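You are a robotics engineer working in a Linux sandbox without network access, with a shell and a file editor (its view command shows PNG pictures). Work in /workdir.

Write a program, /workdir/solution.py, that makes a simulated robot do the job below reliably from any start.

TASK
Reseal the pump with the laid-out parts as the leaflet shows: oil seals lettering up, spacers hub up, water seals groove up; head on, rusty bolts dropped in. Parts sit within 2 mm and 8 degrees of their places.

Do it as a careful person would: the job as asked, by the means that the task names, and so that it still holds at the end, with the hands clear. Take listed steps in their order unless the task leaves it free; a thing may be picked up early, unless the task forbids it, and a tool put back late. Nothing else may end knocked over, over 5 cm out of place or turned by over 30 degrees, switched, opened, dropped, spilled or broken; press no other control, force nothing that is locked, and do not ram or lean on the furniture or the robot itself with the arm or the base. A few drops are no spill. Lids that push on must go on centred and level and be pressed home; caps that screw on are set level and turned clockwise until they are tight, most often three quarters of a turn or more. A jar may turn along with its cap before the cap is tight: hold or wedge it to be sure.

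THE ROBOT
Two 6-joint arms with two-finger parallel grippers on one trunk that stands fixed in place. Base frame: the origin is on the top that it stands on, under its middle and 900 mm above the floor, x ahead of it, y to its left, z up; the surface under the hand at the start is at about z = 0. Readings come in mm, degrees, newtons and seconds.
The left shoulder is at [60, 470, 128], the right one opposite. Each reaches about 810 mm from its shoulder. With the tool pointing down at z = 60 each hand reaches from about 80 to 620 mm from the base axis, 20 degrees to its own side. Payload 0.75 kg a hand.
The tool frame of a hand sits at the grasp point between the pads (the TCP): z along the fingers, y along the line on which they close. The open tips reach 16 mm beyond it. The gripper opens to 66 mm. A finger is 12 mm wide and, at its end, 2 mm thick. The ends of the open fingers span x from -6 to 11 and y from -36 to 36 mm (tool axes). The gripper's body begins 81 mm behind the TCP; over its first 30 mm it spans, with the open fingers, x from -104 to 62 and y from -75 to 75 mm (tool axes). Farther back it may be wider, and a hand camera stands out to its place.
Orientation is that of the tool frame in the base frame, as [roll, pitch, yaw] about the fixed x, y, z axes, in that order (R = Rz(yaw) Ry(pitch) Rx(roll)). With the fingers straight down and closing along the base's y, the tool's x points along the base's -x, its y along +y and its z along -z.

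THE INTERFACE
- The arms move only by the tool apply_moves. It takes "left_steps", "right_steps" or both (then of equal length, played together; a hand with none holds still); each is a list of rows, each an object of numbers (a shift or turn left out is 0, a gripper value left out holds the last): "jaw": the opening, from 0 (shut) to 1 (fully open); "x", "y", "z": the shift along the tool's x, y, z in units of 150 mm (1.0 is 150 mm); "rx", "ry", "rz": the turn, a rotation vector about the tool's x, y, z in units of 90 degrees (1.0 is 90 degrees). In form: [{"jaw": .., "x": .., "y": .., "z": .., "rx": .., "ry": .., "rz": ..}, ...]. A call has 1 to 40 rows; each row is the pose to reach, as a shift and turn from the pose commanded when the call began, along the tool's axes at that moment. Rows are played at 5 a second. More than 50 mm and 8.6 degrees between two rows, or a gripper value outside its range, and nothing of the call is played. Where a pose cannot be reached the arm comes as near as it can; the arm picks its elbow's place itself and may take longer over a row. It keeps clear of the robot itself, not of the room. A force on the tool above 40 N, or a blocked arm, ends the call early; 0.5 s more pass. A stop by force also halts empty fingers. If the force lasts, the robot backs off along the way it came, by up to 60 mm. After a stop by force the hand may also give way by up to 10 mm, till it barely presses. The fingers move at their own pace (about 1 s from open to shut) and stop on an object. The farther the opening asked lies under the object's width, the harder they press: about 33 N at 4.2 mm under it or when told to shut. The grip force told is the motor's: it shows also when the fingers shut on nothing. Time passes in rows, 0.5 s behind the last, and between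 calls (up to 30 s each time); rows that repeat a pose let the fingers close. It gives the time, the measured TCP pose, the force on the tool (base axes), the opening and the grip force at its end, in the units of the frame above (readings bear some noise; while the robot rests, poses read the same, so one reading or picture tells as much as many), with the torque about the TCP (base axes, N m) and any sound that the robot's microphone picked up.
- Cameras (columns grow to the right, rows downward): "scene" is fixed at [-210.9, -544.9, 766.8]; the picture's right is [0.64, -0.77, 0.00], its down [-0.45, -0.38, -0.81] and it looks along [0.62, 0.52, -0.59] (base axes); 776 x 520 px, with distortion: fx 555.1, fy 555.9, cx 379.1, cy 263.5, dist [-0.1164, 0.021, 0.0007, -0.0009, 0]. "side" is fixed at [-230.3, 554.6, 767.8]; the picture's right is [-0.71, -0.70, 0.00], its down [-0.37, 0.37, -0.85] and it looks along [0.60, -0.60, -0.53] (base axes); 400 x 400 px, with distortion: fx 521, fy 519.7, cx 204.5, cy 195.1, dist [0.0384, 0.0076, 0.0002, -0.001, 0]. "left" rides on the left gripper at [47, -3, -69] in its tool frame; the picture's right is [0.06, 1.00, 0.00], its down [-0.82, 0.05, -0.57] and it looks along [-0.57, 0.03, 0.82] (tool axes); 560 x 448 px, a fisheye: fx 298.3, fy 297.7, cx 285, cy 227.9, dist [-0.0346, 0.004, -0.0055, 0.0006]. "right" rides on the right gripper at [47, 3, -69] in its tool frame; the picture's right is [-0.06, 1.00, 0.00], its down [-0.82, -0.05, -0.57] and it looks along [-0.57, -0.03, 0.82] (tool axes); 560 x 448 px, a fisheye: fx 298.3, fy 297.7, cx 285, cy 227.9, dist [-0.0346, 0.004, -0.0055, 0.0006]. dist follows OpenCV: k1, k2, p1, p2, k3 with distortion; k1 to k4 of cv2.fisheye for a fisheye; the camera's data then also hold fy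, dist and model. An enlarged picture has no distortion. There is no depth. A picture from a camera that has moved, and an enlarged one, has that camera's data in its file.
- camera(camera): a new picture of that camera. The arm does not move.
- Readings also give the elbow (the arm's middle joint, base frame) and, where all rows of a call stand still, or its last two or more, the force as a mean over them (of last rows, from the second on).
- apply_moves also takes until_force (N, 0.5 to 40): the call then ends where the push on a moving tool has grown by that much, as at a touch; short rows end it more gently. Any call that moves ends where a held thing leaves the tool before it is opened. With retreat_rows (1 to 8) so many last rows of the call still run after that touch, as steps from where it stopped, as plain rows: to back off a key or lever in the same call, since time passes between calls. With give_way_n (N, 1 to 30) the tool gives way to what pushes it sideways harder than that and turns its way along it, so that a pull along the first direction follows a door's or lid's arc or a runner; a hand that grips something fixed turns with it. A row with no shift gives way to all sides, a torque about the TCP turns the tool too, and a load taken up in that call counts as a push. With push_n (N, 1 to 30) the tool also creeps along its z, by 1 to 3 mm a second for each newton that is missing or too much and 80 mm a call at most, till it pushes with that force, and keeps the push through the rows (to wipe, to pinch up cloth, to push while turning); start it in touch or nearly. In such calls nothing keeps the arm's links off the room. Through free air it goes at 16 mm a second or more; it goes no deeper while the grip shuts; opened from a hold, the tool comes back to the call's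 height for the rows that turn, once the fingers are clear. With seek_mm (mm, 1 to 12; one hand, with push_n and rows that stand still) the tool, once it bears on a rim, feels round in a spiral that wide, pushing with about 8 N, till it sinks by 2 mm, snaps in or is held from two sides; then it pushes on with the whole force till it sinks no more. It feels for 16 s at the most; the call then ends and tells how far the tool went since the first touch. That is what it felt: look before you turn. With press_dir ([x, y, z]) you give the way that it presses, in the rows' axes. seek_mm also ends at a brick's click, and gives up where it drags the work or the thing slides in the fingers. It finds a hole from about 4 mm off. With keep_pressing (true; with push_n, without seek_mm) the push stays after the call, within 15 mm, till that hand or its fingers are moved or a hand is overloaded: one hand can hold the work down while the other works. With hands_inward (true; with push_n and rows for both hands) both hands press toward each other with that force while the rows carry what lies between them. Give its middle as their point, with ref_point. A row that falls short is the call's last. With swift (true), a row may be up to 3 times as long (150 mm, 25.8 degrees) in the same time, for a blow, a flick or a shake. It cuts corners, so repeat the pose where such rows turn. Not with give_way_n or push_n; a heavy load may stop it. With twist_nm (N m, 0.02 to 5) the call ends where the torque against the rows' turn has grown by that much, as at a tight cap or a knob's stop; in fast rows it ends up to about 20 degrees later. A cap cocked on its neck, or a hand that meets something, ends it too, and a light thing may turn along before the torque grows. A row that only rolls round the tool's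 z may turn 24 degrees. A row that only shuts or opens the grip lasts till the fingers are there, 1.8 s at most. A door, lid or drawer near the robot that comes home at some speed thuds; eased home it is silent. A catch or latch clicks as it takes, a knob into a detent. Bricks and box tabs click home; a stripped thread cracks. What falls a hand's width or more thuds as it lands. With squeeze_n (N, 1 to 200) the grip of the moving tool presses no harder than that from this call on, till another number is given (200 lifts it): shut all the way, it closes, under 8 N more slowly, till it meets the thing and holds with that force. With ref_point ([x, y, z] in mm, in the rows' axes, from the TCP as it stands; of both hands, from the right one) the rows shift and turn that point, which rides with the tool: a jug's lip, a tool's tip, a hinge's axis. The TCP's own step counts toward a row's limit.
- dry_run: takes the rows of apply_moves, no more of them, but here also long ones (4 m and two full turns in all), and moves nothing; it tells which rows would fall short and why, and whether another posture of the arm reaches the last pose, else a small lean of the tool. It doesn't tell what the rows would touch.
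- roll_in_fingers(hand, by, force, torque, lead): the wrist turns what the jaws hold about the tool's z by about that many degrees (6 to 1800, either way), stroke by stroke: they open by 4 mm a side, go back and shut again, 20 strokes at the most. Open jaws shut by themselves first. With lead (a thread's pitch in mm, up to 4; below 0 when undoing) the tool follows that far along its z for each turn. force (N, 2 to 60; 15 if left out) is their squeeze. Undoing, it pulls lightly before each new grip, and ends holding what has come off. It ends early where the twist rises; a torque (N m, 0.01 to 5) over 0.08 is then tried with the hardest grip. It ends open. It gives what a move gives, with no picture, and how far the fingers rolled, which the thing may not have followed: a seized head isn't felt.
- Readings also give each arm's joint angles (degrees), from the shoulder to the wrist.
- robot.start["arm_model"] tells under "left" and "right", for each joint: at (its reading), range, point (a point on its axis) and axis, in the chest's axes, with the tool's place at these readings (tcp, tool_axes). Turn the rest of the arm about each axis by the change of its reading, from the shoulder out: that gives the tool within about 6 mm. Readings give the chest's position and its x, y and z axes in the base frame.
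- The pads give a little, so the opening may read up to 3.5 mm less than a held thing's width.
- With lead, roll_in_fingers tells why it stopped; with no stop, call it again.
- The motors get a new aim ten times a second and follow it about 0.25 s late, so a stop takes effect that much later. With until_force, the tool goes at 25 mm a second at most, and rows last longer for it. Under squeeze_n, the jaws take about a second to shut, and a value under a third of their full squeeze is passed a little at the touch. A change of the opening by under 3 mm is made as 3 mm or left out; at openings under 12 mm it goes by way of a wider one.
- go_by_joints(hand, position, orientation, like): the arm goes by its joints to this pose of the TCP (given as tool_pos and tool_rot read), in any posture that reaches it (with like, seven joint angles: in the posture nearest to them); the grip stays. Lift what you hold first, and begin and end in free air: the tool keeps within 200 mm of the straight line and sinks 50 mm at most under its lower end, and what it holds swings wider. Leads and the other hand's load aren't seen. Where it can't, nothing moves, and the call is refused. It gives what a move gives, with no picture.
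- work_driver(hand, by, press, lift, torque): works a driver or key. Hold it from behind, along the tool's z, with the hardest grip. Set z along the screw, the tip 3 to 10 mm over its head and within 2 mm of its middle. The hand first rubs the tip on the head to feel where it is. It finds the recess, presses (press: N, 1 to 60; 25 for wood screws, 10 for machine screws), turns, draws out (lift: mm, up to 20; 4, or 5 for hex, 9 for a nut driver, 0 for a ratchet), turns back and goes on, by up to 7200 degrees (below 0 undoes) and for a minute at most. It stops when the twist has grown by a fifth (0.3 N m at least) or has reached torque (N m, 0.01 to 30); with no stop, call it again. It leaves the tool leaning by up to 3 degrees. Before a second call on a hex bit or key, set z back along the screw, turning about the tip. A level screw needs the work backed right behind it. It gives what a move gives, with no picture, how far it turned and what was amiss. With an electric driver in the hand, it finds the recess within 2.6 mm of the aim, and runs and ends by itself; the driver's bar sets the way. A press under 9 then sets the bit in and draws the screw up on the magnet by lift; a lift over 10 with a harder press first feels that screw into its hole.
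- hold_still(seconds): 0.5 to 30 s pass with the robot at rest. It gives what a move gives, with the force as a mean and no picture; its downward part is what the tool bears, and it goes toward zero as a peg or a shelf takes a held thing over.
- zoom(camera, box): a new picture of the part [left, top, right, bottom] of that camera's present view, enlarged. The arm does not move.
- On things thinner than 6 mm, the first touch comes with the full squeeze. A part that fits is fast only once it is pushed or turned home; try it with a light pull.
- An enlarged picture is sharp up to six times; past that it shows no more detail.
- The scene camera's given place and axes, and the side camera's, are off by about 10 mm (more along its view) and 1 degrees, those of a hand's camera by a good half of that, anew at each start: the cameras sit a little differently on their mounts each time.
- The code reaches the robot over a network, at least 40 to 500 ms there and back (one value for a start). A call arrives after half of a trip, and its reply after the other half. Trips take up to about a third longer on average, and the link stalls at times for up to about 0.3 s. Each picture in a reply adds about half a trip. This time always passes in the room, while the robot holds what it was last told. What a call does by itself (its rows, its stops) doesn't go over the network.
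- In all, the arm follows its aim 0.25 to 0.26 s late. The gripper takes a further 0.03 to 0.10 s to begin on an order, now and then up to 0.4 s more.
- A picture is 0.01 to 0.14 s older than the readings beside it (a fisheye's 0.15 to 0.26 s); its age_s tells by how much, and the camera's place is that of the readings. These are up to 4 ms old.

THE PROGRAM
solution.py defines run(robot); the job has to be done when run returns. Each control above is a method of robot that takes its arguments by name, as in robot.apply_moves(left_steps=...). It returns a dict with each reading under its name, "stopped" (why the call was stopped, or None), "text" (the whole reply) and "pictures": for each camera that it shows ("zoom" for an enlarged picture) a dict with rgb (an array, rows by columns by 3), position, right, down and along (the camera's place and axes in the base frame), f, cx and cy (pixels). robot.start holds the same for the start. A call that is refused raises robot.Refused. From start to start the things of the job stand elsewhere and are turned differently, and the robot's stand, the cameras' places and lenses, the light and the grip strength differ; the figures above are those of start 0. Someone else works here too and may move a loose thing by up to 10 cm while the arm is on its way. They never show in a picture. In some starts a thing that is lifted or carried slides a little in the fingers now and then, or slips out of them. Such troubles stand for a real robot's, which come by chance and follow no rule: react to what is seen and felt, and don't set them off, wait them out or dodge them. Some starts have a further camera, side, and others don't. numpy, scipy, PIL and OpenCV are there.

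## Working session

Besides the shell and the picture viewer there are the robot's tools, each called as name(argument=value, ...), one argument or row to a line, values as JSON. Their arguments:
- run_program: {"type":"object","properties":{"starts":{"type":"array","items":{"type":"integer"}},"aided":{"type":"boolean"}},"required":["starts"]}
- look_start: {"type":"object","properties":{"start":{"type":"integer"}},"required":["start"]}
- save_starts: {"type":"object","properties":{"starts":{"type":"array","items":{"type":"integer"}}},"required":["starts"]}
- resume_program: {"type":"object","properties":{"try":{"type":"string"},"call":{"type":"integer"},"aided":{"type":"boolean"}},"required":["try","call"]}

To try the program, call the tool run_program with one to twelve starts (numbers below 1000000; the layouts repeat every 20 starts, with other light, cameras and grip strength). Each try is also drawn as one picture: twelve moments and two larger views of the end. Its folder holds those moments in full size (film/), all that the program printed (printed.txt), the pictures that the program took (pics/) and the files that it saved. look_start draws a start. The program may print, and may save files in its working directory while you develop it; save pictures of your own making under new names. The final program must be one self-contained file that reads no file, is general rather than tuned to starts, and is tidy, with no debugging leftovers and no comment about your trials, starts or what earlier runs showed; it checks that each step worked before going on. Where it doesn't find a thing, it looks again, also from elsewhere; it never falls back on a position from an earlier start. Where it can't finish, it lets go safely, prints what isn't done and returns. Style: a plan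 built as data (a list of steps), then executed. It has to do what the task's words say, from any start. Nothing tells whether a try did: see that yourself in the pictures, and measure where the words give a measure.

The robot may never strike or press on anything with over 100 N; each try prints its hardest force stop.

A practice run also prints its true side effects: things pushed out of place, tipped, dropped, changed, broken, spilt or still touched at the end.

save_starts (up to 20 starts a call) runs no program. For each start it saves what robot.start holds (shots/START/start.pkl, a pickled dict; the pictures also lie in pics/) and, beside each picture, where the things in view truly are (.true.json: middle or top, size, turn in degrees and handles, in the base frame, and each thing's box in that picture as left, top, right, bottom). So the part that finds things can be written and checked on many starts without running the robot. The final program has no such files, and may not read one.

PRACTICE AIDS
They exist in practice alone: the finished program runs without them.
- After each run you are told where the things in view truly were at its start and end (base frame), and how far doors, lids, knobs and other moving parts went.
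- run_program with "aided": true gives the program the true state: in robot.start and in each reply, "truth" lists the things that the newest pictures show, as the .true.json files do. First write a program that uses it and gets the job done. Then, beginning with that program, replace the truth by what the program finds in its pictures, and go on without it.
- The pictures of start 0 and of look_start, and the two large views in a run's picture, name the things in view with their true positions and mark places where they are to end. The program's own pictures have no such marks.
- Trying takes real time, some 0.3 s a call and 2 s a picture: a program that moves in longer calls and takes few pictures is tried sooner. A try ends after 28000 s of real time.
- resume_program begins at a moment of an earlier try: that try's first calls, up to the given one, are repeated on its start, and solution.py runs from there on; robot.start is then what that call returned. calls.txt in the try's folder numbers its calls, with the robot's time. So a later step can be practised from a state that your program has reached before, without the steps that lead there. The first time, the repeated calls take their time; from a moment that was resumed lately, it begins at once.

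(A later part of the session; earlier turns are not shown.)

View /tmp/m.png

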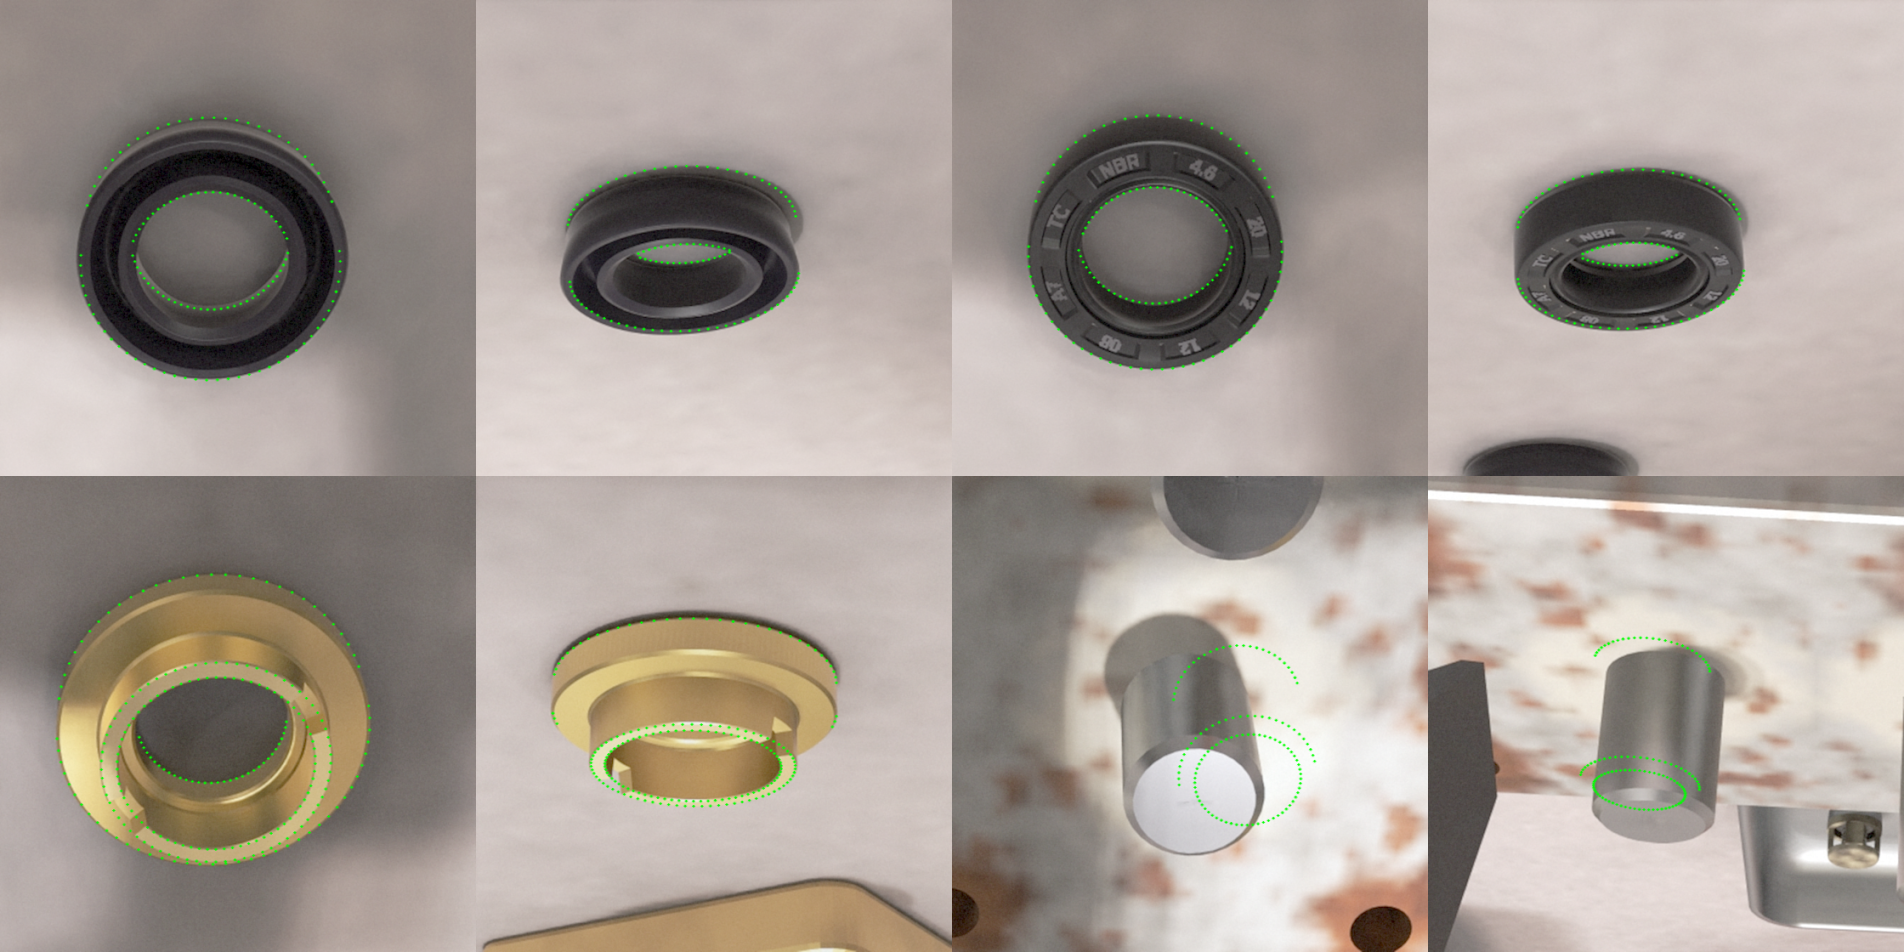

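```bash
cd /workdir; ls; ls dev dev/src runs; cat dev/src/a_core.py
```

```text
dev
mont.py
pics
runs
shots
solution.py
start0
dev:
__pycache__
ba.py
devlib.py
fr.py
gauge.py
geo.py
kfit.py
kin.py
lib0.py
src

dev/src:
a_core.py
b_edges.py

runs:
002_start0
003_start0
004_start0
004_start1
005_start0
006_start0
006_start1
006_start14
006_start8
007_start0
import math

import cv2
import numpy as np
from scipy import ndimage
from scipy.spatial.transform import Rotation

UP = np.array([0.0, 0.0, 1.0])
EX, EY = np.eye(3)[:2]
HANDS = ("left", "right")


class Failed(Exception):
    """A step could not be done."""


# ---------------------------------------------------------------- geometry

def vec(*values):
    return np.array(values, float)


def norm(v):
    return float(np.linalg.norm(v))


def unit(v):
    v = np.asarray(v, float)
    return v / (np.linalg.norm(v, axis=-1, keepdims=True) + 1e-12)


def turn(rotvec):
    """Rotation matrix of a rotation vector in degrees."""
    return cv2.Rodrigues(np.radians(np.asarray(rotvec, float)))[0]


def turn_of(rot):
    return np.degrees(Rotation.from_matrix(rot).as_rotvec())


def rot_y(deg):
    c, s = math.cos(math.radians(deg)), math.sin(math.radians(deg))
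    return np.array([[c, 0, s], [0, 1, 0], [-s, 0, c]])


def rot_z(deg):
    c, s = math.cos(math.radians(deg)), math.sin(math.radians(deg))
    return np.array([[c, -s, 0], [s, c, 0], [0, 0, 1]])


def swing(a, b):
    """The least rotation that takes direction a to direction b."""
    axis = np.cross(unit(a), unit(b))
    return turn(unit(axis) * math.degrees(math.atan2(norm(axis), unit(a) @ unit(b))))


def angle_between(a, b):
    return math.degrees(math.acos(np.clip(unit(a) @ unit(b), -1, 1)))


def heading(v):
    return math.degrees(math.atan2(v[1], v[0]))


def wrap(deg):
    return (deg + 180) % 360 - 180


def nearest_rotation(m):
    u, _, vt = np.linalg.svd(m)
    return u @ vt


def attitude(yaw, lean=0.0):
    """Fingers down, the camera looking toward yaw; a positive lean raises the camera."""
    return rot_z(yaw) @ rot_y(180 + lean)


class Pose:
    """A rigid transform."""

    def __init__(self, p, rot):
        self.p, self.rot = np.asarray(p, float), np.asarray(rot, float)

    def __matmul__(self, other):
        return Pose(self.p + self.rot @ other.p, self.rot @ other.rot)

    def __call__(self, points):
        return np.asarray(points, float) @ self.rot.T + self.p

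    def inv(self):
        return Pose(-self.rot.T @ self.p, self.rot.T)

    def shifted(self, d):
        return Pose(self.p + d, self.rot)

    def toward(self, other, part):
        w = turn_of(self.rot.T @ other.rot)
        return Pose(self.p + part * (other.p - self.p), self.rot @ turn(part * w))


def pose_at(point, in_tool, rot):
    """The tool pose of this rotation that brings a point of the tool to a place."""
    return Pose(point - rot @ in_tool, rot)


class Kinematics:
    """An arm with a spherical wrist, its lengths taken from the robot's arm model."""

    JOINTS = [0, 1, 3, 4, 5, 6]

    def __init__(self, model, chest):
        axes = unit(np.array(model["axis"])[self.JOINTS])
        points = np.array(model["point"])[self.JOINTS] + chest
        link = Pose(np.zeros(3), np.eye(3))
        zero_axes, zero_points = [], []
        for axis, point, at in zip(axes, points, np.array(model["at"])[self.JOINTS]):
            zero_axes.append(link.rot @ axis)
            zero_points.append(link(point))
            back = turn(-at * axis)
            link = link @ Pose(point - back @ point, back)
        self.sign = np.round(np.sum(zero_axes, axis=1))
        self.range = np.array(model["range"])[self.JOINTS]
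        self.shoulder = zero_points[1]
        upper = zero_points[2] - self.shoulder
        self.upper = norm(upper)
        self.crank = math.degrees(math.atan2(upper[0], upper[2]))
        self.fore = norm(zero_points[4] - zero_points[2])
        self.hand = norm(link(np.array(model["tcp"]) + chest) - zero_points[4])

    def frames(self, q):
        """The elbow, the wrist and the tool's pose."""
        t = q * self.sign
        base = rot_z(t[0])
        elbow = self.shoulder + self.upper * (base @ rot_y(t[1] + self.crank))[:, 2]
        fore = base @ rot_y(t[1] + t[2])
        wrist = elbow + self.fore * fore[:, 2]
        rot = fore @ rot_z(t[3]) @ rot_y(t[4]) @ rot_z(t[5])
        return elbow, wrist, Pose(wrist + self.hand * rot[:, 2], rot)

    def forward(self, q):
        return self.frames(q)[2]

    def inverse(self, pose, near=None):
        """Joint angles with the wrist bent down (or nearest to `near`); None out of reach."""
        w = pose.p - self.hand * pose.rot[:, 2] - self.shoulder
        bend = (w @ w - self.upper ** 2 - self.fore ** 2) / (2 * self.upper * self.fore)
        if abs(bend) > 1:
            if near is None:
                return None
            bend = np.sign(bend)
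        bend = math.acos(bend)
        rise = math.atan2(math.hypot(w[0], w[1]), w[2]) - math.atan2(
            self.fore * math.sin(bend), self.upper + self.fore * math.cos(bend))
        t = [heading(w), math.degrees(rise) - self.crank, math.degrees(bend) + self.crank]
        m = (rot_z(t[0]) @ rot_y(t[1] + t[2])).T @ pose.rot
        t += [heading(m[:, 2]), math.degrees(math.acos(np.clip(m[2, 2], -1, 1))),
              heading((-m[2, 0], m[2, 1]))]
        q = np.array(t) * self.sign
        if near is None:
            return q
        other = q * [1, 1, 1, 1, -1, 1] + [0, 0, 0, 180, 0, 180]
        options = [near + wrap(o - near) for o in (q, other)]
        return min(options, key=lambda o: np.abs(o - near).sum())

    def jacobian(self, q, in_tool):
        """Shift of a point of the tool (mm) and the tool's turn, per degree of each joint."""
        here = self.forward(q)
        columns = []
        for d in np.eye(6) * 0.01:
            there = self.forward(q + d)
            spin = there.rot @ here.rot.T
            columns.append(np.r_[there(in_tool) - here(in_tool),
                                 np.degrees([spin[2, 1], spin[0, 2], spin[1, 0]])] * 100)
        return np.array(columns).T


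# ---------------------------------------------------------------- pictures

class Picture:
    """A hand camera's picture; its pose follows the arm's present calibration."""

    def __init__(self, data, arm):
        self.rgb = np.ascontiguousarray(data["rgb"])
        self.height, self.width = self.rgb.shape[:2]
        self.focal = vec(data["f"], data.get("fy", data["f"]))
        self.centre = vec(data["cx"], data["cy"])
        self.dist = np.array(data["dist"], float) if data.get("model") == "fisheye" else None
        axes = np.array([data["right"], data["down"], data["along"]], float).T
        self.given = Pose(data["position"], nearest_rotation(axes))
        self.arm, self.jaw, self.tool_read = arm, arm.jaw, arm.read_pose()
        self.locate()

    def locate(self):
        self.q = self.arm.joints_of_camera(self.given, self.tool_read)
        self.tool = self.arm.true_pose(self.q)
        self.camera = self.tool @ self.arm.mount

    def stretch(self, angle):
        k, a = self.dist, angle * angle
        return 1 + a * (k[0] + a * (k[1] + a * (k[2] + a * k[3])))

    def pixels(self, local):
        """Pixels of points given in the camera's frame."""
        if self.dist is None:
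            return self.centre + self.focal * local[..., :2] / np.maximum(local[..., 2:], 1e-6)
        r = np.hypot(local[..., 0], local[..., 1]) + 1e-12
        angle = np.minimum(np.arctan2(r, local[..., 2]), 1.25)
        return self.centre + self.focal * local[..., :2] * (angle * self.stretch(angle) / r)[..., None]

    def project(self, points):
        return self.pixels((np.asarray(points, float) - self.camera.p) @ self.camera.rot)

    def rays(self, uv):
        """Directions of pixels in the camera's frame."""
        xy = (np.asarray(uv, float) - self.centre) / self.focal
        if self.dist is None:
            return unit(np.concatenate([xy, np.ones_like(xy[..., :1])], -1))
        r = np.linalg.norm(xy, axis=-1, keepdims=True) + 1e-12
        angle = r
        for _ in range(8):
            angle = r / self.stretch(np.minimum(angle, 1.25))
        return np.concatenate([xy / r * np.sin(angle), np.cos(angle)], -1)

    def on_level(self, uv, z):
        d = self.rays(uv) @ self.camera.rot.T
        return self.camera.p + d * ((z - self.camera.p[2]) / d[..., 2])[..., None]

    def shows(self, uv, margin=0):
        inside = ((uv[..., 0] >= margin) & (uv[..., 0] <= self.width - 1 - margin)
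                  & (uv[..., 1] >= margin) & (uv[..., 1] <= self.height - 1 - margin))
        if self.dist is None:
            return inside
        return inside & (np.linalg.norm((uv - self.centre) / self.focal, axis=-1) < 0.93)

    def sample(self, image, uv):
        """Values of an image of this picture's size at a 2-D array of pixels."""
        uv = uv.astype(np.float32)
        return cv2.remap(image, uv[..., 0], uv[..., 1], cv2.INTER_LINEAR,
                         borderMode=cv2.BORDER_REPLICATE)

    def gray(self):
        return cv2.cvtColor(self.rgb.astype(np.float32), cv2.COLOR_RGB2GRAY)


# ---------------------------------------------------------------- the arm

OPEN = 66.0
TIP = vec(0, 0, 16)
FRICTION = vec(0.22, 0.62, 0.45, 0.06, 0.2, 0.08)
SAG = vec(0, -0.25, 0.1, 0, -0.2, 0)


class Arm:
    """One arm: its calibration, its commanded pose and its moves, all in true coordinates."""

    def __init__(self, robot, hand):
        start = robot.start
        self.robot, self.hand, self.side = robot, hand, 1 if hand == "left" else -1
        self.kin = Kinematics(start["arm_model"][hand], np.array(start["chest position"]))
        self.reading = start
        self.q = np.array(start[hand + "_joint angles"])[Kinematics.JOINTS]
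        self.note(start)
        self.command = self.read_pose()
        self.offset = np.zeros(6)
        camera = start["pictures"][hand]
        axes = nearest_rotation(np.array([camera["right"], camera["down"], camera["along"]]).T)
        self.given_mount = self.read_pose().inv() @ Pose(camera["position"], axes)
        self.given_bias = np.zeros(3)
        self.mount = self.given_mount
        self.lens = Picture(camera, self)

    def read_pose(self):
        rot = Rotation.from_euler("xyz", self.reading[self.hand + "_tool_rot"], degrees=True)
        return Pose(self.reading[self.hand + "_tool_pos"], rot.as_matrix())

    def note(self, reading):
        self.reading = reading
        self.jaw = reading[self.hand + "_gripper_width"]
        near = np.array(reading[self.hand + "_joint angles"])[Kinematics.JOINTS]
        self.q = self.kin.inverse(self.read_pose(), near)

    def joints_of_camera(self, given, tool_read):
        pose = given.shifted(-self.given_bias) @ self.given_mount.inv()
        return self.kin.inverse(pose, self.kin.inverse(tool_read, self.q))

    def true_pose(self, q=None):
        return self.kin.forward((self.q if q is None else q) + self.offset)

    def joints(self, pose, near=None):
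        """Joint readings at which the tool truly has this pose."""
        q = self.kin.inverse(pose, None if near is None else near + self.offset)
        return None if q is None else q - self.offset

    def margin(self, q):
        """Degrees that this posture keeps from the joints' limits and from singular postures."""
        if q is None:
            return -99.0
        limits = min((q - self.kin.range[:, 0]).min(), (self.kin.range[:, 1] - q).min())
        return min(limits, q[2] - self.kin.crank - 10, abs(q[4]) - 12)

    def look(self):
        data = self.robot.camera(camera=self.hand)["pictures"][self.hand]
        return self.seen(data)

    def zoom(self, points, margin=0.0):
        """An enlarged picture round these points."""
        points = np.atleast_2d(points)
        camera = self.true_pose() @ self.mount
        uv = self.lens.pixels(camera.inv()(points))
        pad = margin * self.lens.focal[0] / norm(points.mean(0) - camera.p)
        half = min(max((uv.max(0) - uv.min(0)).max() / 2 + pad, 42), 200)
        size = vec(self.lens.width, self.lens.height)
        middle = np.clip((uv.max(0) + uv.min(0)) / 2, half, size - half)
        box = [int(round(v)) for v in np.r_[middle - half, middle + half]]
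        return self.seen(self.robot.zoom(camera=self.hand, box=box)["pictures"]["zoom"])

    def seen(self, data):
        picture = Picture(data, self)
        self.q = picture.q
        return picture

    def play(self, commands, jaws=None, **options):
        """Send commanded poses as rows, in as few calls as the limits allow."""
        jaws = jaws or [None] * len(commands)
        stopped = None
        while commands and not stopped:
            rows = []
            for pose, jaw in zip(commands[:40], jaws):
                step = self.command.inv() @ pose
                spin = turn_of(step.rot)
                if norm(spin) > 150:
                    break
                row = dict(zip(("x", "y", "z", "rx", "ry", "rz"),
                               map(float, np.r_[step.p / 150, spin / 90])))
                if jaw is not None:
                    row["jaw"] = float(np.clip(jaw / OPEN, 0, 1))
                rows.append(row)
            self.note(self.robot.apply_moves(**{self.hand + "_steps": rows}, **options))
            self.command = commands[len(rows) - 1]
            commands, jaws = commands[len(rows):], jaws[len(rows):]
            stopped = self.reading["stopped"]
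            if stopped or "out of reach" in self.reading["text"]:
                self.command = self.read_pose()
                stopped = stopped or "out of reach"
        return stopped

    def steps(self, start, goal, pace, straight):
        """Joint angles from start to goal, along a line in space or in the joints."""
        a, b = self.kin.forward(start), self.kin.forward(goal)
        count = max(1, math.ceil(norm(b.p - a.p) / pace))
        while True:
            path = [start]
            for k in range(1, count + 1):
                q = start + (goal - start) * k / count
                path.append(self.kin.inverse(a.toward(b, k / count), q) if straight else q)
            poses = [self.kin.forward(q) for q in path]
            most = max(max(norm(v.p - u.p) / pace, norm(turn_of(u.rot.T @ v.rot)) / 6)
                       for u, v in zip(poses, poses[1:]))
            if most <= 1.001:
                return path[1:]
            count = math.ceil(count * most)

    def follow(self, legs, jaw=None, rest=1, **options):
        """Go through legs of (joint angles, mm a row, straight), leading each joint by its friction."""
        q_command = self.kin.inverse(self.command, self.q)
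        here, commands = self.q, []
        for goal, pace, straight in legs:
            lead = np.where(np.abs(goal - here) > 0.04, np.sign(goal - here) * FRICTION + SAG,
                            q_command - here)
            commands += self.steps(q_command, goal + lead, pace, straight)
            here, q_command = goal, goal + lead
        commands = [self.kin.forward(q) for q in commands + commands[-1:] * rest]
        return self.play(commands, [jaw] * len(commands), **options)

    def move(self, *poses, pace=25.0, **options):
        """Go in straight lines through true poses."""
        legs, q = [], self.q
        for pose in poses:
            q = self.joints(pose, q)
            legs.append((q, pace, True))
        return self.follow(legs, **options)

    def travel(self, goal, height, pace=35.0, **options):
        """Rise, swing over at this height of the fingertips, and come down to a true pose."""
        legs = []
        here = self.true_pose()
        for pose, near in ((here, self.q), (goal, None)):
            rise = max(0.0, height - pose(TIP)[2])
            while rise > 5 and self.margin(self.joints(pose.shifted(rise * UP))) < 0:
                rise -= 5
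            legs.append((self.joints(pose.shifted(rise * UP), near), pace, near is not None))
        legs.append((self.joints(goal), pace * 0.6, True))
        return self.follow(legs, **options)

    def grip(self, width, **options):
        return self.play([self.command] * 2, [width] * 2, **options)


# ---------------------------------------------------------------- self-calibration

def skew(v):
    return np.cross(np.eye(3), v[..., None, :])


def find_features(picture, mask):
    gray = (255 * (picture.gray() / 255) ** 0.6).astype(np.uint8)
    gray = cv2.resize(gray, None, fx=2, fy=2, interpolation=cv2.INTER_CUBIC)
    sift = cv2.SIFT_create(nfeatures=1500, contrastThreshold=0.012)
    keys, codes = sift.detectAndCompute(gray, cv2.resize(mask, None, fx=2, fy=2))
    uv = (np.array([k.pt for k in keys]) + 0.25) / 2 - 0.5
    return picture.rays(uv), np.sqrt(codes / codes.sum(1, keepdims=True))


def feature_tracks(pictures):
    """Lists of (picture index, ray) that show one and the same spot of the room."""
    masks = {}
    for arm in {p.arm for p in pictures}:
        bright = np.percentile([p.gray() for p in pictures if p.arm is arm], 85, axis=0)
        masks[arm] = cv2.erode(np.uint8(bright > 0.4 * np.percentile(bright, 80)), np.ones((11, 11)))
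    features = [find_features(p, masks[p.arm]) for p in pictures]
    parent = {}

    def root(key):
        while parent.setdefault(key, key) != key:
            key = parent[key]
        return key

    for i, (rays_i, codes_i) in enumerate(features):
        for j, (rays_j, codes_j) in enumerate(features[:i]):
            likeness = codes_i @ codes_j.T
            best = likeness.argmax(1)
            top = np.sqrt(np.maximum(1 - np.partition(likeness, -2, axis=1)[:, -2:], 0))
            a = np.flatnonzero(top[:, 1] < 0.78 * top[:, 0])
            b = best[a]
            one, two = pictures[i].camera, pictures[j].camera
            plane = unit(np.cross(two.p - one.p, rays_i[a] @ one.rot.T))
            fits = np.abs(np.sum(plane * (rays_j[b] @ two.rot.T), 1)) < 0.22
            a, b = a[fits], b[fits]
            if len(a) < 14:
                continue
            _, inlier = cv2.findEssentialMat(
                rays_i[a, :2] / rays_i[a, 2:], rays_j[b, :2] / rays_j[b, 2:], np.eye(3),
                cv2.RANSAC, 0.999, 0.003)
            if inlier is not None and inlier.sum() >= 14:
                for k in np.flatnonzero(inlier):
                    parent[root((i, a[k]))] = root((j, b[k]))
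    groups = {}
    for key in list(parent):
        groups.setdefault(root(key), []).append(key)
    return [[(i, features[i][0][k]) for i, k in group] for group in groups.values()
            if len(group) >= 3 and len({i for i, _ in group}) == len(group)]


def crossing(origins, directions):
    """The point nearest to some rays, and how well they fix it."""
    across = np.eye(3) - directions[:, :, None] * directions[:, None, :]
    total = across.sum(0) + 1e-9 * np.eye(3)
    return np.linalg.solve(total, np.einsum("nij,nj->i", across, origins)), np.linalg.eigvalsh(total)[0]


def fit_given_mount(arm, pictures):
    """How the camera's given place relates to the tool's reading."""
    rots = [p.tool_read.rot.T @ p.given.rot for p in pictures]
    rows = [np.c_[p.tool_read.rot, np.eye(3)] for p in pictures] + [0.2 * np.eye(6)[3:]]
    gaps = [p.given.p - p.tool_read.p for p in pictures] + [np.zeros(3)]
    x = np.linalg.lstsq(np.vstack(rows), np.concatenate(gaps), rcond=None)[0]
    arm.given_mount, arm.given_bias = Pose(x[:3], nearest_rotation(np.mean(rots, 0))), x[3:]
    arm.mount = arm.given_mount


def calibrate(arms, pictures):
    """Bundle adjustment of the joints' zero errors and the cameras' mounts; gives the spots."""
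    for arm in arms:
        fit_given_mount(arm, [p for p in pictures if p.arm is arm])
    for picture in pictures:
        picture.locate()
    tracks, spots = [], []
    for track in feature_tracks(pictures):
        spot, strength = crossing(np.array([pictures[i].camera.p for i, _ in track]),
                                  np.array([pictures[i].camera.rot @ ray for i, ray in track]))
        if strength > 0.02:
            tracks.append(track)
            spots.append(spot)
    if len(tracks) < 60:
        raise Failed("too few features to calibrate the hand cameras")
    spots = np.array(spots)
    view = np.array([i for track in tracks for i, _ in track])
    spot = np.array([k for k, track in enumerate(tracks) for _ in track])
    ray = np.array([r for track in tracks for _, r in track])
    spread = np.r_[np.tile([2, 2, 2, 6, 2, 2, 6, 6, 8, 0.5, 0.5, 0.5], len(arms)),
                   np.tile([0.2, 0.2, 0.2, 0.03, 0.03, 0.03], len(pictures))]
    x = np.zeros(len(spread))
    first = 12 * len(arms)
    for scale in (30, 20, 10, 10, 5, 5, 3, 2, 1.5, 1, 1, 0.7, 0.7, 0.5, 0.5, 0.5, 0.5, 0.5):
        places, rots = [], []
        slopes = np.zeros((len(pictures), 6, len(x)))
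        for i, picture in enumerate(pictures):
            k, arm, own = 12 * arms.index(picture.arm), picture.arm, slice(first + 6 * i, first + 6 * i + 6)
            places.append(picture.camera.p + x[own][:3])
            rots.append(turn(x[own][3:]) @ picture.camera.rot)
            slopes[i, :, k:k + 6] = arm.kin.jacobian(picture.q + arm.offset, arm.mount.p)
            slopes[i, :3, k + 6:k + 9] = slopes[i, 3:, k + 9:k + 12] = picture.tool.rot
            slopes[i, :, own] = np.eye(6)
        to_spot = spots[spot] - np.array(places)[view]
        d, seen = unit(to_spot), np.einsum("nij,nj->ni", np.array(rots)[view], ray)
        error = 300 * (d - seen)
        miss = np.linalg.norm(error, axis=1)
        weight = 3 / np.sqrt(1 + (miss / scale) ** 2)[:, None, None]
        by_spot = (300 * weight * (np.eye(3) - d[:, :, None] * d[:, None, :])
                   / np.linalg.norm(to_spot, axis=1)[:, None, None])
        by_x = np.concatenate([-by_spot, np.radians(300) * weight * skew(seen)], 2) @ slopes[view]
        error = error[:, :, None] * weight
        own = np.tile(1e-5 * np.eye(3), (len(spots), 1, 1))
        mixed, pull = np.zeros((len(spots), 3, len(x))), np.zeros((len(spots), 3, 1))
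        for total, term in ((own, by_spot), (mixed, by_x), (pull, error)):
            np.add.at(total, spot, by_spot.transpose(0, 2, 1) @ term)
        inverse = np.linalg.inv(own)
        flat, shared = by_x.reshape(-1, len(x)), mixed.reshape(-1, len(x))
        step = np.linalg.solve(
            flat.T @ flat - shared.T @ (inverse @ mixed).reshape(-1, len(x)) + np.diag(spread ** -2),
            shared.T @ (inverse @ pull).ravel() - flat.T @ error.ravel() - x / spread ** 2)
        spots -= (inverse @ (pull + mixed @ step[:, None]))[:, :, 0]
        x += step
        for k, arm in enumerate(arms):
            part = x[12 * k:12 * k + 12]
            arm.offset = part[:6].copy()
            arm.mount = Pose(arm.given_mount.p + part[6:9], turn(part[9:]) @ arm.given_mount.rot)
        for picture in pictures:
            picture.locate()
    if np.median(miss) > 0.8:
        raise Failed("the hand cameras' pictures do not agree")
    good = np.bincount(spot, miss > 1, len(spots)) == 0
    return spots[good]


SURVEY = [  # x, y toward the hand's own side, z, yaw toward that side, lean, sideways lean
    (390, 240, 210, 0, 25, 0),
    (330, 130, 130, 50, 0, 0),
    (260, 120, 200, 20, 20, -15),
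    (260, 20, 160, -60, 5, 0),
    (370, 60, 150, -110, -5, -10),
    (420, 20, 140, -45, -15, 0),
    (490, 120, 150, -20, -5, -10),
    (470, 200, 200, -80, 10, -15),
    (400, 200, 240, -130, 15, 10),
    (400, 160, 260, -30, -5, 20),
]


def survey_poses(arm):
    for x, y, z, yaw, lean, sideways in SURVEY:
        yield Pose((x, arm.side * y, z),
                   attitude(arm.side * yaw, lean) @ turn((arm.side * sideways, 0, 0)))


def park(arm):
    arm.travel(Pose((270, arm.side * 420, 240), attitude(-arm.side * 15)), 200)
```

```bash
cd /workdir; cat dev/src/b_edges.py; cat dev/devlib.py; cat solution.py
```

```text
# ---------------------------------------------------------------- fitting outlines to pictures

class Outline:
    """Points of a thing's edges, with tangents, outward directions and expected contrast.

    contrast is 1 where the inside is darker, -1 where it is lighter, 0 where either may be.
    """

    def __init__(self, points, tangents, outward, visible=True, contrast=0, group=0):
        count = len(points)
        self.points = np.asarray(points, float)
        self.tangents = np.broadcast_to(tangents, (count, 3))
        self.outward = np.broadcast_to(outward, (count, 3))
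        self.visible = np.broadcast_to(visible, count)
        self.contrast = np.broadcast_to(contrast, count)
        self.group = np.broadcast_to(group, count)

    @staticmethod
    def join(parts, pose=None):
        whole = Outline(*(np.concatenate([getattr(p, name) for p in parts]) for name in (
            "points", "tangents", "outward", "visible", "contrast", "group")))
        if pose is not None:
            whole.points = pose(whole.points)
            whole.tangents, whole.outward = whole.tangents @ pose.rot.T, whole.outward @ pose.rot.T
        return whole

    def in_picture(self, picture):
        """Pixels of the points and the outward normals there."""
        uv = picture.project(self.points)
        along = unit(picture.project(self.points + 0.1 * self.tangents) - uv)
        normal = along[:, ::-1] * [1, -1]
        out = picture.project(self.points + 0.1 * self.outward) - uv
        return uv, normal * np.where(np.sum(normal * out, 1) < 0, -1, 1)[:, None]


def spokes(count):
    angle = np.arange(count) * 2 * math.pi / count
    return np.c_[np.cos(angle), np.sin(angle), np.zeros(count)]


def circle(centre, radius, count, hole=False, **options):
    """A level circle; for a hole, its outside is toward the centre."""
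    out = spokes(count)
    return Outline(centre + radius * out, out[:, [1, 0, 2]] * [-1, 1, 0], -out if hole else out, **options)


def segment(a, b, outward, count, **options):
    a, b = np.asarray(a, float), np.asarray(b, float)
    return Outline(a + ((np.arange(count) + 0.5) / count)[:, None] * (b - a), unit(b - a), outward, **options)


def at_level(points, eye, z):
    """Where the lines of sight to these points cross a level."""
    return eye + (points - eye) * ((z - eye[2]) / (points[..., 2] - eye[2]))[..., None]


def edge_channels(picture):
    """Brightness on a scale that evens out shade, and yellowness."""
    if not hasattr(picture, "channels"):
        rgb = cv2.GaussianBlur(picture.rgb.astype(np.float32), (0, 0), 0.8)
        green, blue = rgb[..., 1], rgb[..., 2]
        picture.channels = np.dstack([rgb.mean(2), (green - blue) / (green + blue + 25)])
    return picture.channels


def edge_profiles(picture, outline, reach, yellow):
    """How well an edge fits at each whole offset along each point's normal."""
    uv, normal = outline.in_picture(picture)
    offsets = np.arange(-reach - 3, reach + 4)
    tangent = normal[:, ::-1] * [1, -1]
    grid = uv[:, None] + offsets[:, None] * normal[:, None]
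    values = np.mean([picture.sample(edge_channels(picture), grid + k * tangent[:, None])
                      for k in (-3, -1.5, 0, 1.5, 3)], 0)
    slope = values[:, 3:-1] - values[:, 1:-3] + 0.5 * (values[:, 4:] - values[:, :-4])
    level = ndimage.maximum_filter1d(values[..., 0], 15, axis=1)[:, 2:-2] + 12
    light = slope[..., 0] / level
    contrast = outline.contrast[:, None]
    strength = np.where(contrast == 0, np.abs(light), light * contrast)
    if yellow:
        strength = np.hypot(np.maximum(strength, 0), yellow * slope[..., 1])
    return uv, normal, strength, outline.visible & picture.shows(uv, 5)


def edge_points(picture, outline, reach, yellow, least):
    """The picture's edges nearest to an outline: pixels, normals and weights."""
    uv, normal, strength, usable = edge_profiles(picture, outline, reach, yellow)
    inner = strength[:, 1:-1]
    peak = (inner >= strength[:, :-2]) & (inner > strength[:, 2:]) & (inner > least)
    offsets = np.arange(-reach, reach + 1)
    merit = peak * np.sqrt(np.abs(inner)) * np.exp(-0.5 * (offsets / (0.7 * reach)) ** 2)
    rows, best = np.arange(len(uv)), merit.argmax(1)
    a, b, c = (strength[rows, best + k] for k in range(3))
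    offset = offsets[best] + np.clip(0.5 * (a - c) / np.minimum(a - 2 * b + c, -1e-9), -0.5, 0.5)
    weight = usable * peak[rows, best] * np.minimum(1, np.abs(b) / (3 * least))
    return uv + offset[:, None] * normal, normal, weight, usable


class Fit:
    """Parameters that lay an outline on the pictures' edges, and the share of it found there."""

    def __init__(self, pictures, model, start, spread, reaches=(10, 6, 4, 3), yellow=0.0, least=0.05,
                 prior=None):
        x, spread = np.array(start, float), np.array(spread, float)
        prior = x.copy() if prior is None else np.array(prior, float)
        for reach in reaches:
            outlines = [model(x, p) for p in pictures]
            found = [edge_points(p, o, reach, yellow, least) for p, o in zip(pictures, outlines)]
            target, normal, weight, usable = (np.concatenate(v) for v in zip(*found))

            def misses(values):
                uv = np.concatenate([p.project(model(values, p).points) for p in pictures])
                return np.sum((uv - target) * normal, 1)

            base, origin = misses(x), x.copy()
            slopes = np.array([np.clip((misses(x + 0.01 * d) - base) * 100, -60, 60)
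                               for d in np.eye(len(x))]).T
            for scale in np.geomspace(reach / 2, max(0.6, reach / 6), 6):
                miss = base + slopes @ (x - origin)
                w = weight / (1 + (miss / scale) ** 2) ** 2 / 4
                information = slopes.T @ (w[:, None] * slopes) + np.diag(spread ** -2)
                x = x - np.linalg.solve(information, slopes.T @ (w * miss) + (x - prior) / spread ** 2)
        self.x, self.miss = x, base + slopes @ (x - origin)
        self.hit, self.usable = weight * (np.abs(self.miss) < 1.5), usable
        self.group = np.concatenate([o.group for o in outlines])
        self.deviation = np.sqrt(np.diag(np.linalg.inv(information)))
        self.share = self.hit.sum() / max(usable.sum(), 10)

    def share_of(self, group):
        mine = self.group == group
        return self.hit[mine].sum() / max(self.usable[mine].sum(), 3)


def gradients(picture, step):
    """Shade-free brightness and yellowness gradients of the picture shrunk by a whole factor."""
    cache = picture.__dict__.setdefault("gradients", {})
    if step not in cache:
        small = cv2.GaussianBlur(edge_channels(picture), (0, 0), 0.6 * step)[::step, ::step].copy()
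        small[..., 0] = np.log(small[..., 0] + 12)
        cache[step] = [cv2.Sobel(small, cv2.CV_32F, 1 - k, k) / 4 for k in (0, 1)]
    return cache[step]


def shift_scores(picture, outline, reach, step, yellow=0.0, cap=0.15):
    """How well an outline fits when shifted over a square of pixels; also the shifts."""
    uv, normal = outline.in_picture(picture)
    count = math.ceil(reach / step)
    border = 2 * count + 1
    gx, gy = (np.pad(g, ((border, border), (border, border), (0, 0))) for g in gradients(picture, step))
    total = np.zeros((2 * count + 1, 2 * count + 1), np.float32)
    used = np.flatnonzero(outline.visible & picture.shows(uv, -reach))
    for k in used:
        u, v = np.round(uv[k] / step).astype(int) + border
        window = np.s_[v - count:v + count + 1, u - count:u + count + 1]
        (nx, ny), contrast = normal[k], outline.contrast[k]
        across = nx * gx[window] + ny * gy[window]
        along = np.abs(nx * gy[window] - ny * gx[window])
        value = (across[..., 0] * contrast if contrast else np.abs(across[..., 0])) - along[..., 0]
        if yellow:
            value = value + yellow * (np.abs(across[..., 1]) - along[..., 1])
        total += np.clip(value / cap, -0.5, 1)
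    return total / max(len(used), 10), np.arange(-count, count + 1) * step


def best_shift(picture, outline, anchor, reach, step, **options):
    """The level shift (mm) that best lays an outline on the picture, and its score."""
    scale = picture.focal[0] / norm(anchor - picture.camera.p)
    scores, shifts = shift_scores(picture, outline, reach * scale, step, **options)
    row, column = np.unravel_index(scores.argmax(), scores.shape)
    moved = picture.on_level(picture.project(anchor) + [shifts[column], shifts[row]], anchor[2])
    return moved - anchor, float(scores.max())
import sys, pickle, time, os, glob, types, builtins, json
import numpy as np
np.set_printoptions(suppress=True,linewidth=200,precision=2)
def source(): return '\n\n'.join(open(f).read().rstrip()+'\n' for f in sorted(glob.glob('/workdir/dev/src/*.py')))
def load():
    m=types.ModuleType('sol'); src=source(); fn='/tmp/sol_%d.py'%(hash(src)%10**8); open(fn,'w').write(src); exec(compile(src,fn,'exec'),m.__dict__); sys.modules['sol']=m; return m
class Proxy:
    """logs every call to log.pkl (a stream)"""
    def __init__(s,robot):
        s._r=robot; s.start=robot.start; s.Refused=robot.Refused; s._f=open('log.pkl','wb'); s.n=0; s._dump(('start',{},robot.start)); s.out=open('out.txt','w')
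    def _dump(s,e):
        import cv2
        n,k,r=e; r=dict(r)
        if r.get('pictures'): r['pictures']={c:dict(p,rgb=cv2.imencode('.png',p['rgb'],[cv2.IMWRITE_PNG_COMPRESSION,1])[1]) for c,p in r['pictures'].items()}
        pickle.dump((n,k,r),s._f); s._f.flush()
    def say(s,*a): builtins.print('[%d]'%s.n,*a,file=s.out,flush=True)
    def __getattr__(s,name):
        def f(**k):
            t=time.time(); r=getattr(s._r,name)(**k); s.n+=1; s._dump((name,k,dict(r,real=time.time()-t)))
            if r.get('stopped'): s.say('STOPPED',r['stopped'])
            return r
        return f
def readlog(run):
    import cv2
    f=open(f'/workdir/runs/{run}/log.pkl','rb'); L=[]
    while True:
        try: L.append(pickle.load(f))
        except Exception: break
    return L
def dec(r):
    import cv2
    r=dict(r)
    if r.get('pictures'): r['pictures']={c:dict(p,rgb=cv2.imdecode(p['rgb'],1)) for c,p in r['pictures'].items()}
    return r
class Fake:
    def __init__(s,L): s.start=dec(L[0][2]); s.Refused=Exception
def rebuild(S,run,upto=None):
    """arms and pictures of a logged run (pictures carry .n, the call number)"""
    L=readlog(run); rb=Fake(L); arms={h:S.Arm(rb,h) for h in S.HANDS}; P=[]
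    for n,(name,k,r) in enumerate(L[:upto]):
        if n==0: continue
        if 'left_tool_pos' in r:
            for a in arms.values(): a.note(r)
        if name in('camera','zoom') and k['camera'] in arms:
            p=S.Picture(list(dec(r)['pictures'].values())[0],arms[k['camera']]); p.n=n; P.append(p)
    return L,arms,P
def truth(i):
    T={}
    for c in ['scene','left','right','side']:
        for th in json.load(open(f'/workdir/shots/{i%20}/pics/000_{c}.true.json'))['things']: T[(th['name'],tuple(th['centre']))]=th
    return list(T.values())
def calibrated(S,run,upto=None):
    """rebuild + calibration from the first 20 survey pictures, cached"""
    L,arms,P=rebuild(S,run,upto); f=f'/workdir/runs/{run}/cal.pkl'
    if not os.path.exists(f):
        sv=[]
        for h in S.HANDS: sv+=[p for p in P if p.arm is arms[h] and p.dist is not None][:len(S.SURVEY)]
        X=S.calibrate(list(arms.values()),sv); savecal(arms.values(),f,X)
    loadcal(S,arms.values(),f)
    for p in P: p.locate()
    return L,arms,P
def savecal(arms,f,X=None):
    pickle.dump(dict({a.hand:(a.offset,a.mount.p,a.mount.rot,a.given_mount.p,a.given_mount.rot,a.given_bias) for a in arms},X=X),open(f,'wb'))
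def loadcal(S,arms,f):
    C=pickle.load(open(f,'rb'))
    for a in arms:
        c=C[a.hand]; a.offset=c[0]; a.mount=S.Pose(c[1],c[2]); a.given_mount=S.Pose(c[3],c[4]); a.given_bias=c[5]
    return C.get('X')
def show(ims,out='/tmp/m.png',cols=2,scale=1.0):
    sys.path.insert(0,'/workdir'); from mont import mont
    mont([np.ascontiguousarray(np.clip(i[...,::-1] if i.ndim==3 else i,0,255).astype(np.uint8)) for i in ims],out,cols,scale)
def gam(im,g=0.55): return (255*(np.clip(im,0,255)/255.)**g).astype(np.uint8)
def draw(p,outs,g=0.55,im=None,col=(0,255,0),sc=1):
    import cv2
    if im is None:
        im=gam(p.rgb,g).copy()
        if sc!=1: im=cv2.resize(im,None,fx=sc,fy=sc,interpolation=cv2.INTER_CUBIC)
    for o in (outs if isinstance(outs,list) else [outs]):
        for u,v in zip(p.project(o.points),o.visible):
            if v and np.abs(u).max()<3000: cv2.circle(im,tuple(np.int32(((u+0.5)*sc-0.5)*8).tolist()),8,col,-1,cv2.LINE_AA,3)
    return im
import sys; sys.path.insert(0,'/workdir/dev')
from devlib import *
S=load()
def run(robot):
    r=Proxy(robot); arms=[S.Arm(r,h) for h in S.HANDS]; L,R=arms
    loadcal(S,arms,'/workdir/runs/006_start0/cal.pkl'); savecal(arms,'cal.pkl')
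    def view(a,p,yaw,lean,back,m,h=70,extra=()):
        p=np.array(p,float); rot=S.attitude(yaw,lean)
        d=S.unit(S.vec(2.8,0,16)-a.mount.p); pose=S.pose_at(p,S.vec(2.8,0,16)+d*back,rot)
        r.say(a.hand,p,yaw,lean,'margin',a.margin(a.joints(pose)),'tip',pose(S.TIP))
        if a.margin(a.joints(pose))<0: return
        a.travel(pose,h); a.zoom([p],m)
        for e,mm in extra: a.zoom([e],mm)
    S.park(L)
    view(R,(371,-260,4),30,0,25,18); view(R,(371,-260,4),30,-35,40,18,30)
    view(R,(265,-181,3),30,0,25,15); view(R,(265,-181,3),30,-35,40,15,30)
    view(R,(211,-197,3),30,0,25,15); view(R,(211,-197,3),30,-35,40,15,30)
    view(R,(343,-88,3),30,0,25,25)
    view(R,(550,-29,24),45,-25,90,75,90); view(R,(550,-29,24),80,-30,90,75,90);view(R,(550,-29,24),0,-20,110,75,90)
    S.park(R)
    view(L,(439,29,4),-45,0,25,18,130); view(L,(439,29,4),-45,-35,40,18,30)
    view(L,(350,10,4),-90,0,25,25); view(L,(350,10,4),-90,-35,40,25,30)
    view(L,(390,210,85),-90,0,60,70,130); view(L,(390,210,85),0,25,70,70,130)
    view(L,(390,180,88),-90,0,25,20,120); view(L,(390,210,88),0,-35,50,42,120,[((390,180,85),14)])
    L.travel(S.Pose((330,60,160),S.attitude(-40,0)),160)
    t=L.true_pose()
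    for cam in ('scene','side'):
        from geo import proj
        p=robot.start['pictures'][cam]; u=proj(p,t([-20,0,-70])); h=110*p['f']/np.linalg.norm(p['position']-t.p)*1.2
        r.zoom(camera=cam,box=[int(u[0]-h),int(u[1]-h),int(u[0]+h),int(u[1]+h)])
    R.travel(S.Pose((230,-110,200),S.attitude(50,-55)),200); R.look()
    L.travel(S.Pose((330,60,160),S.attitude(-130,0)),160); R.look()
```

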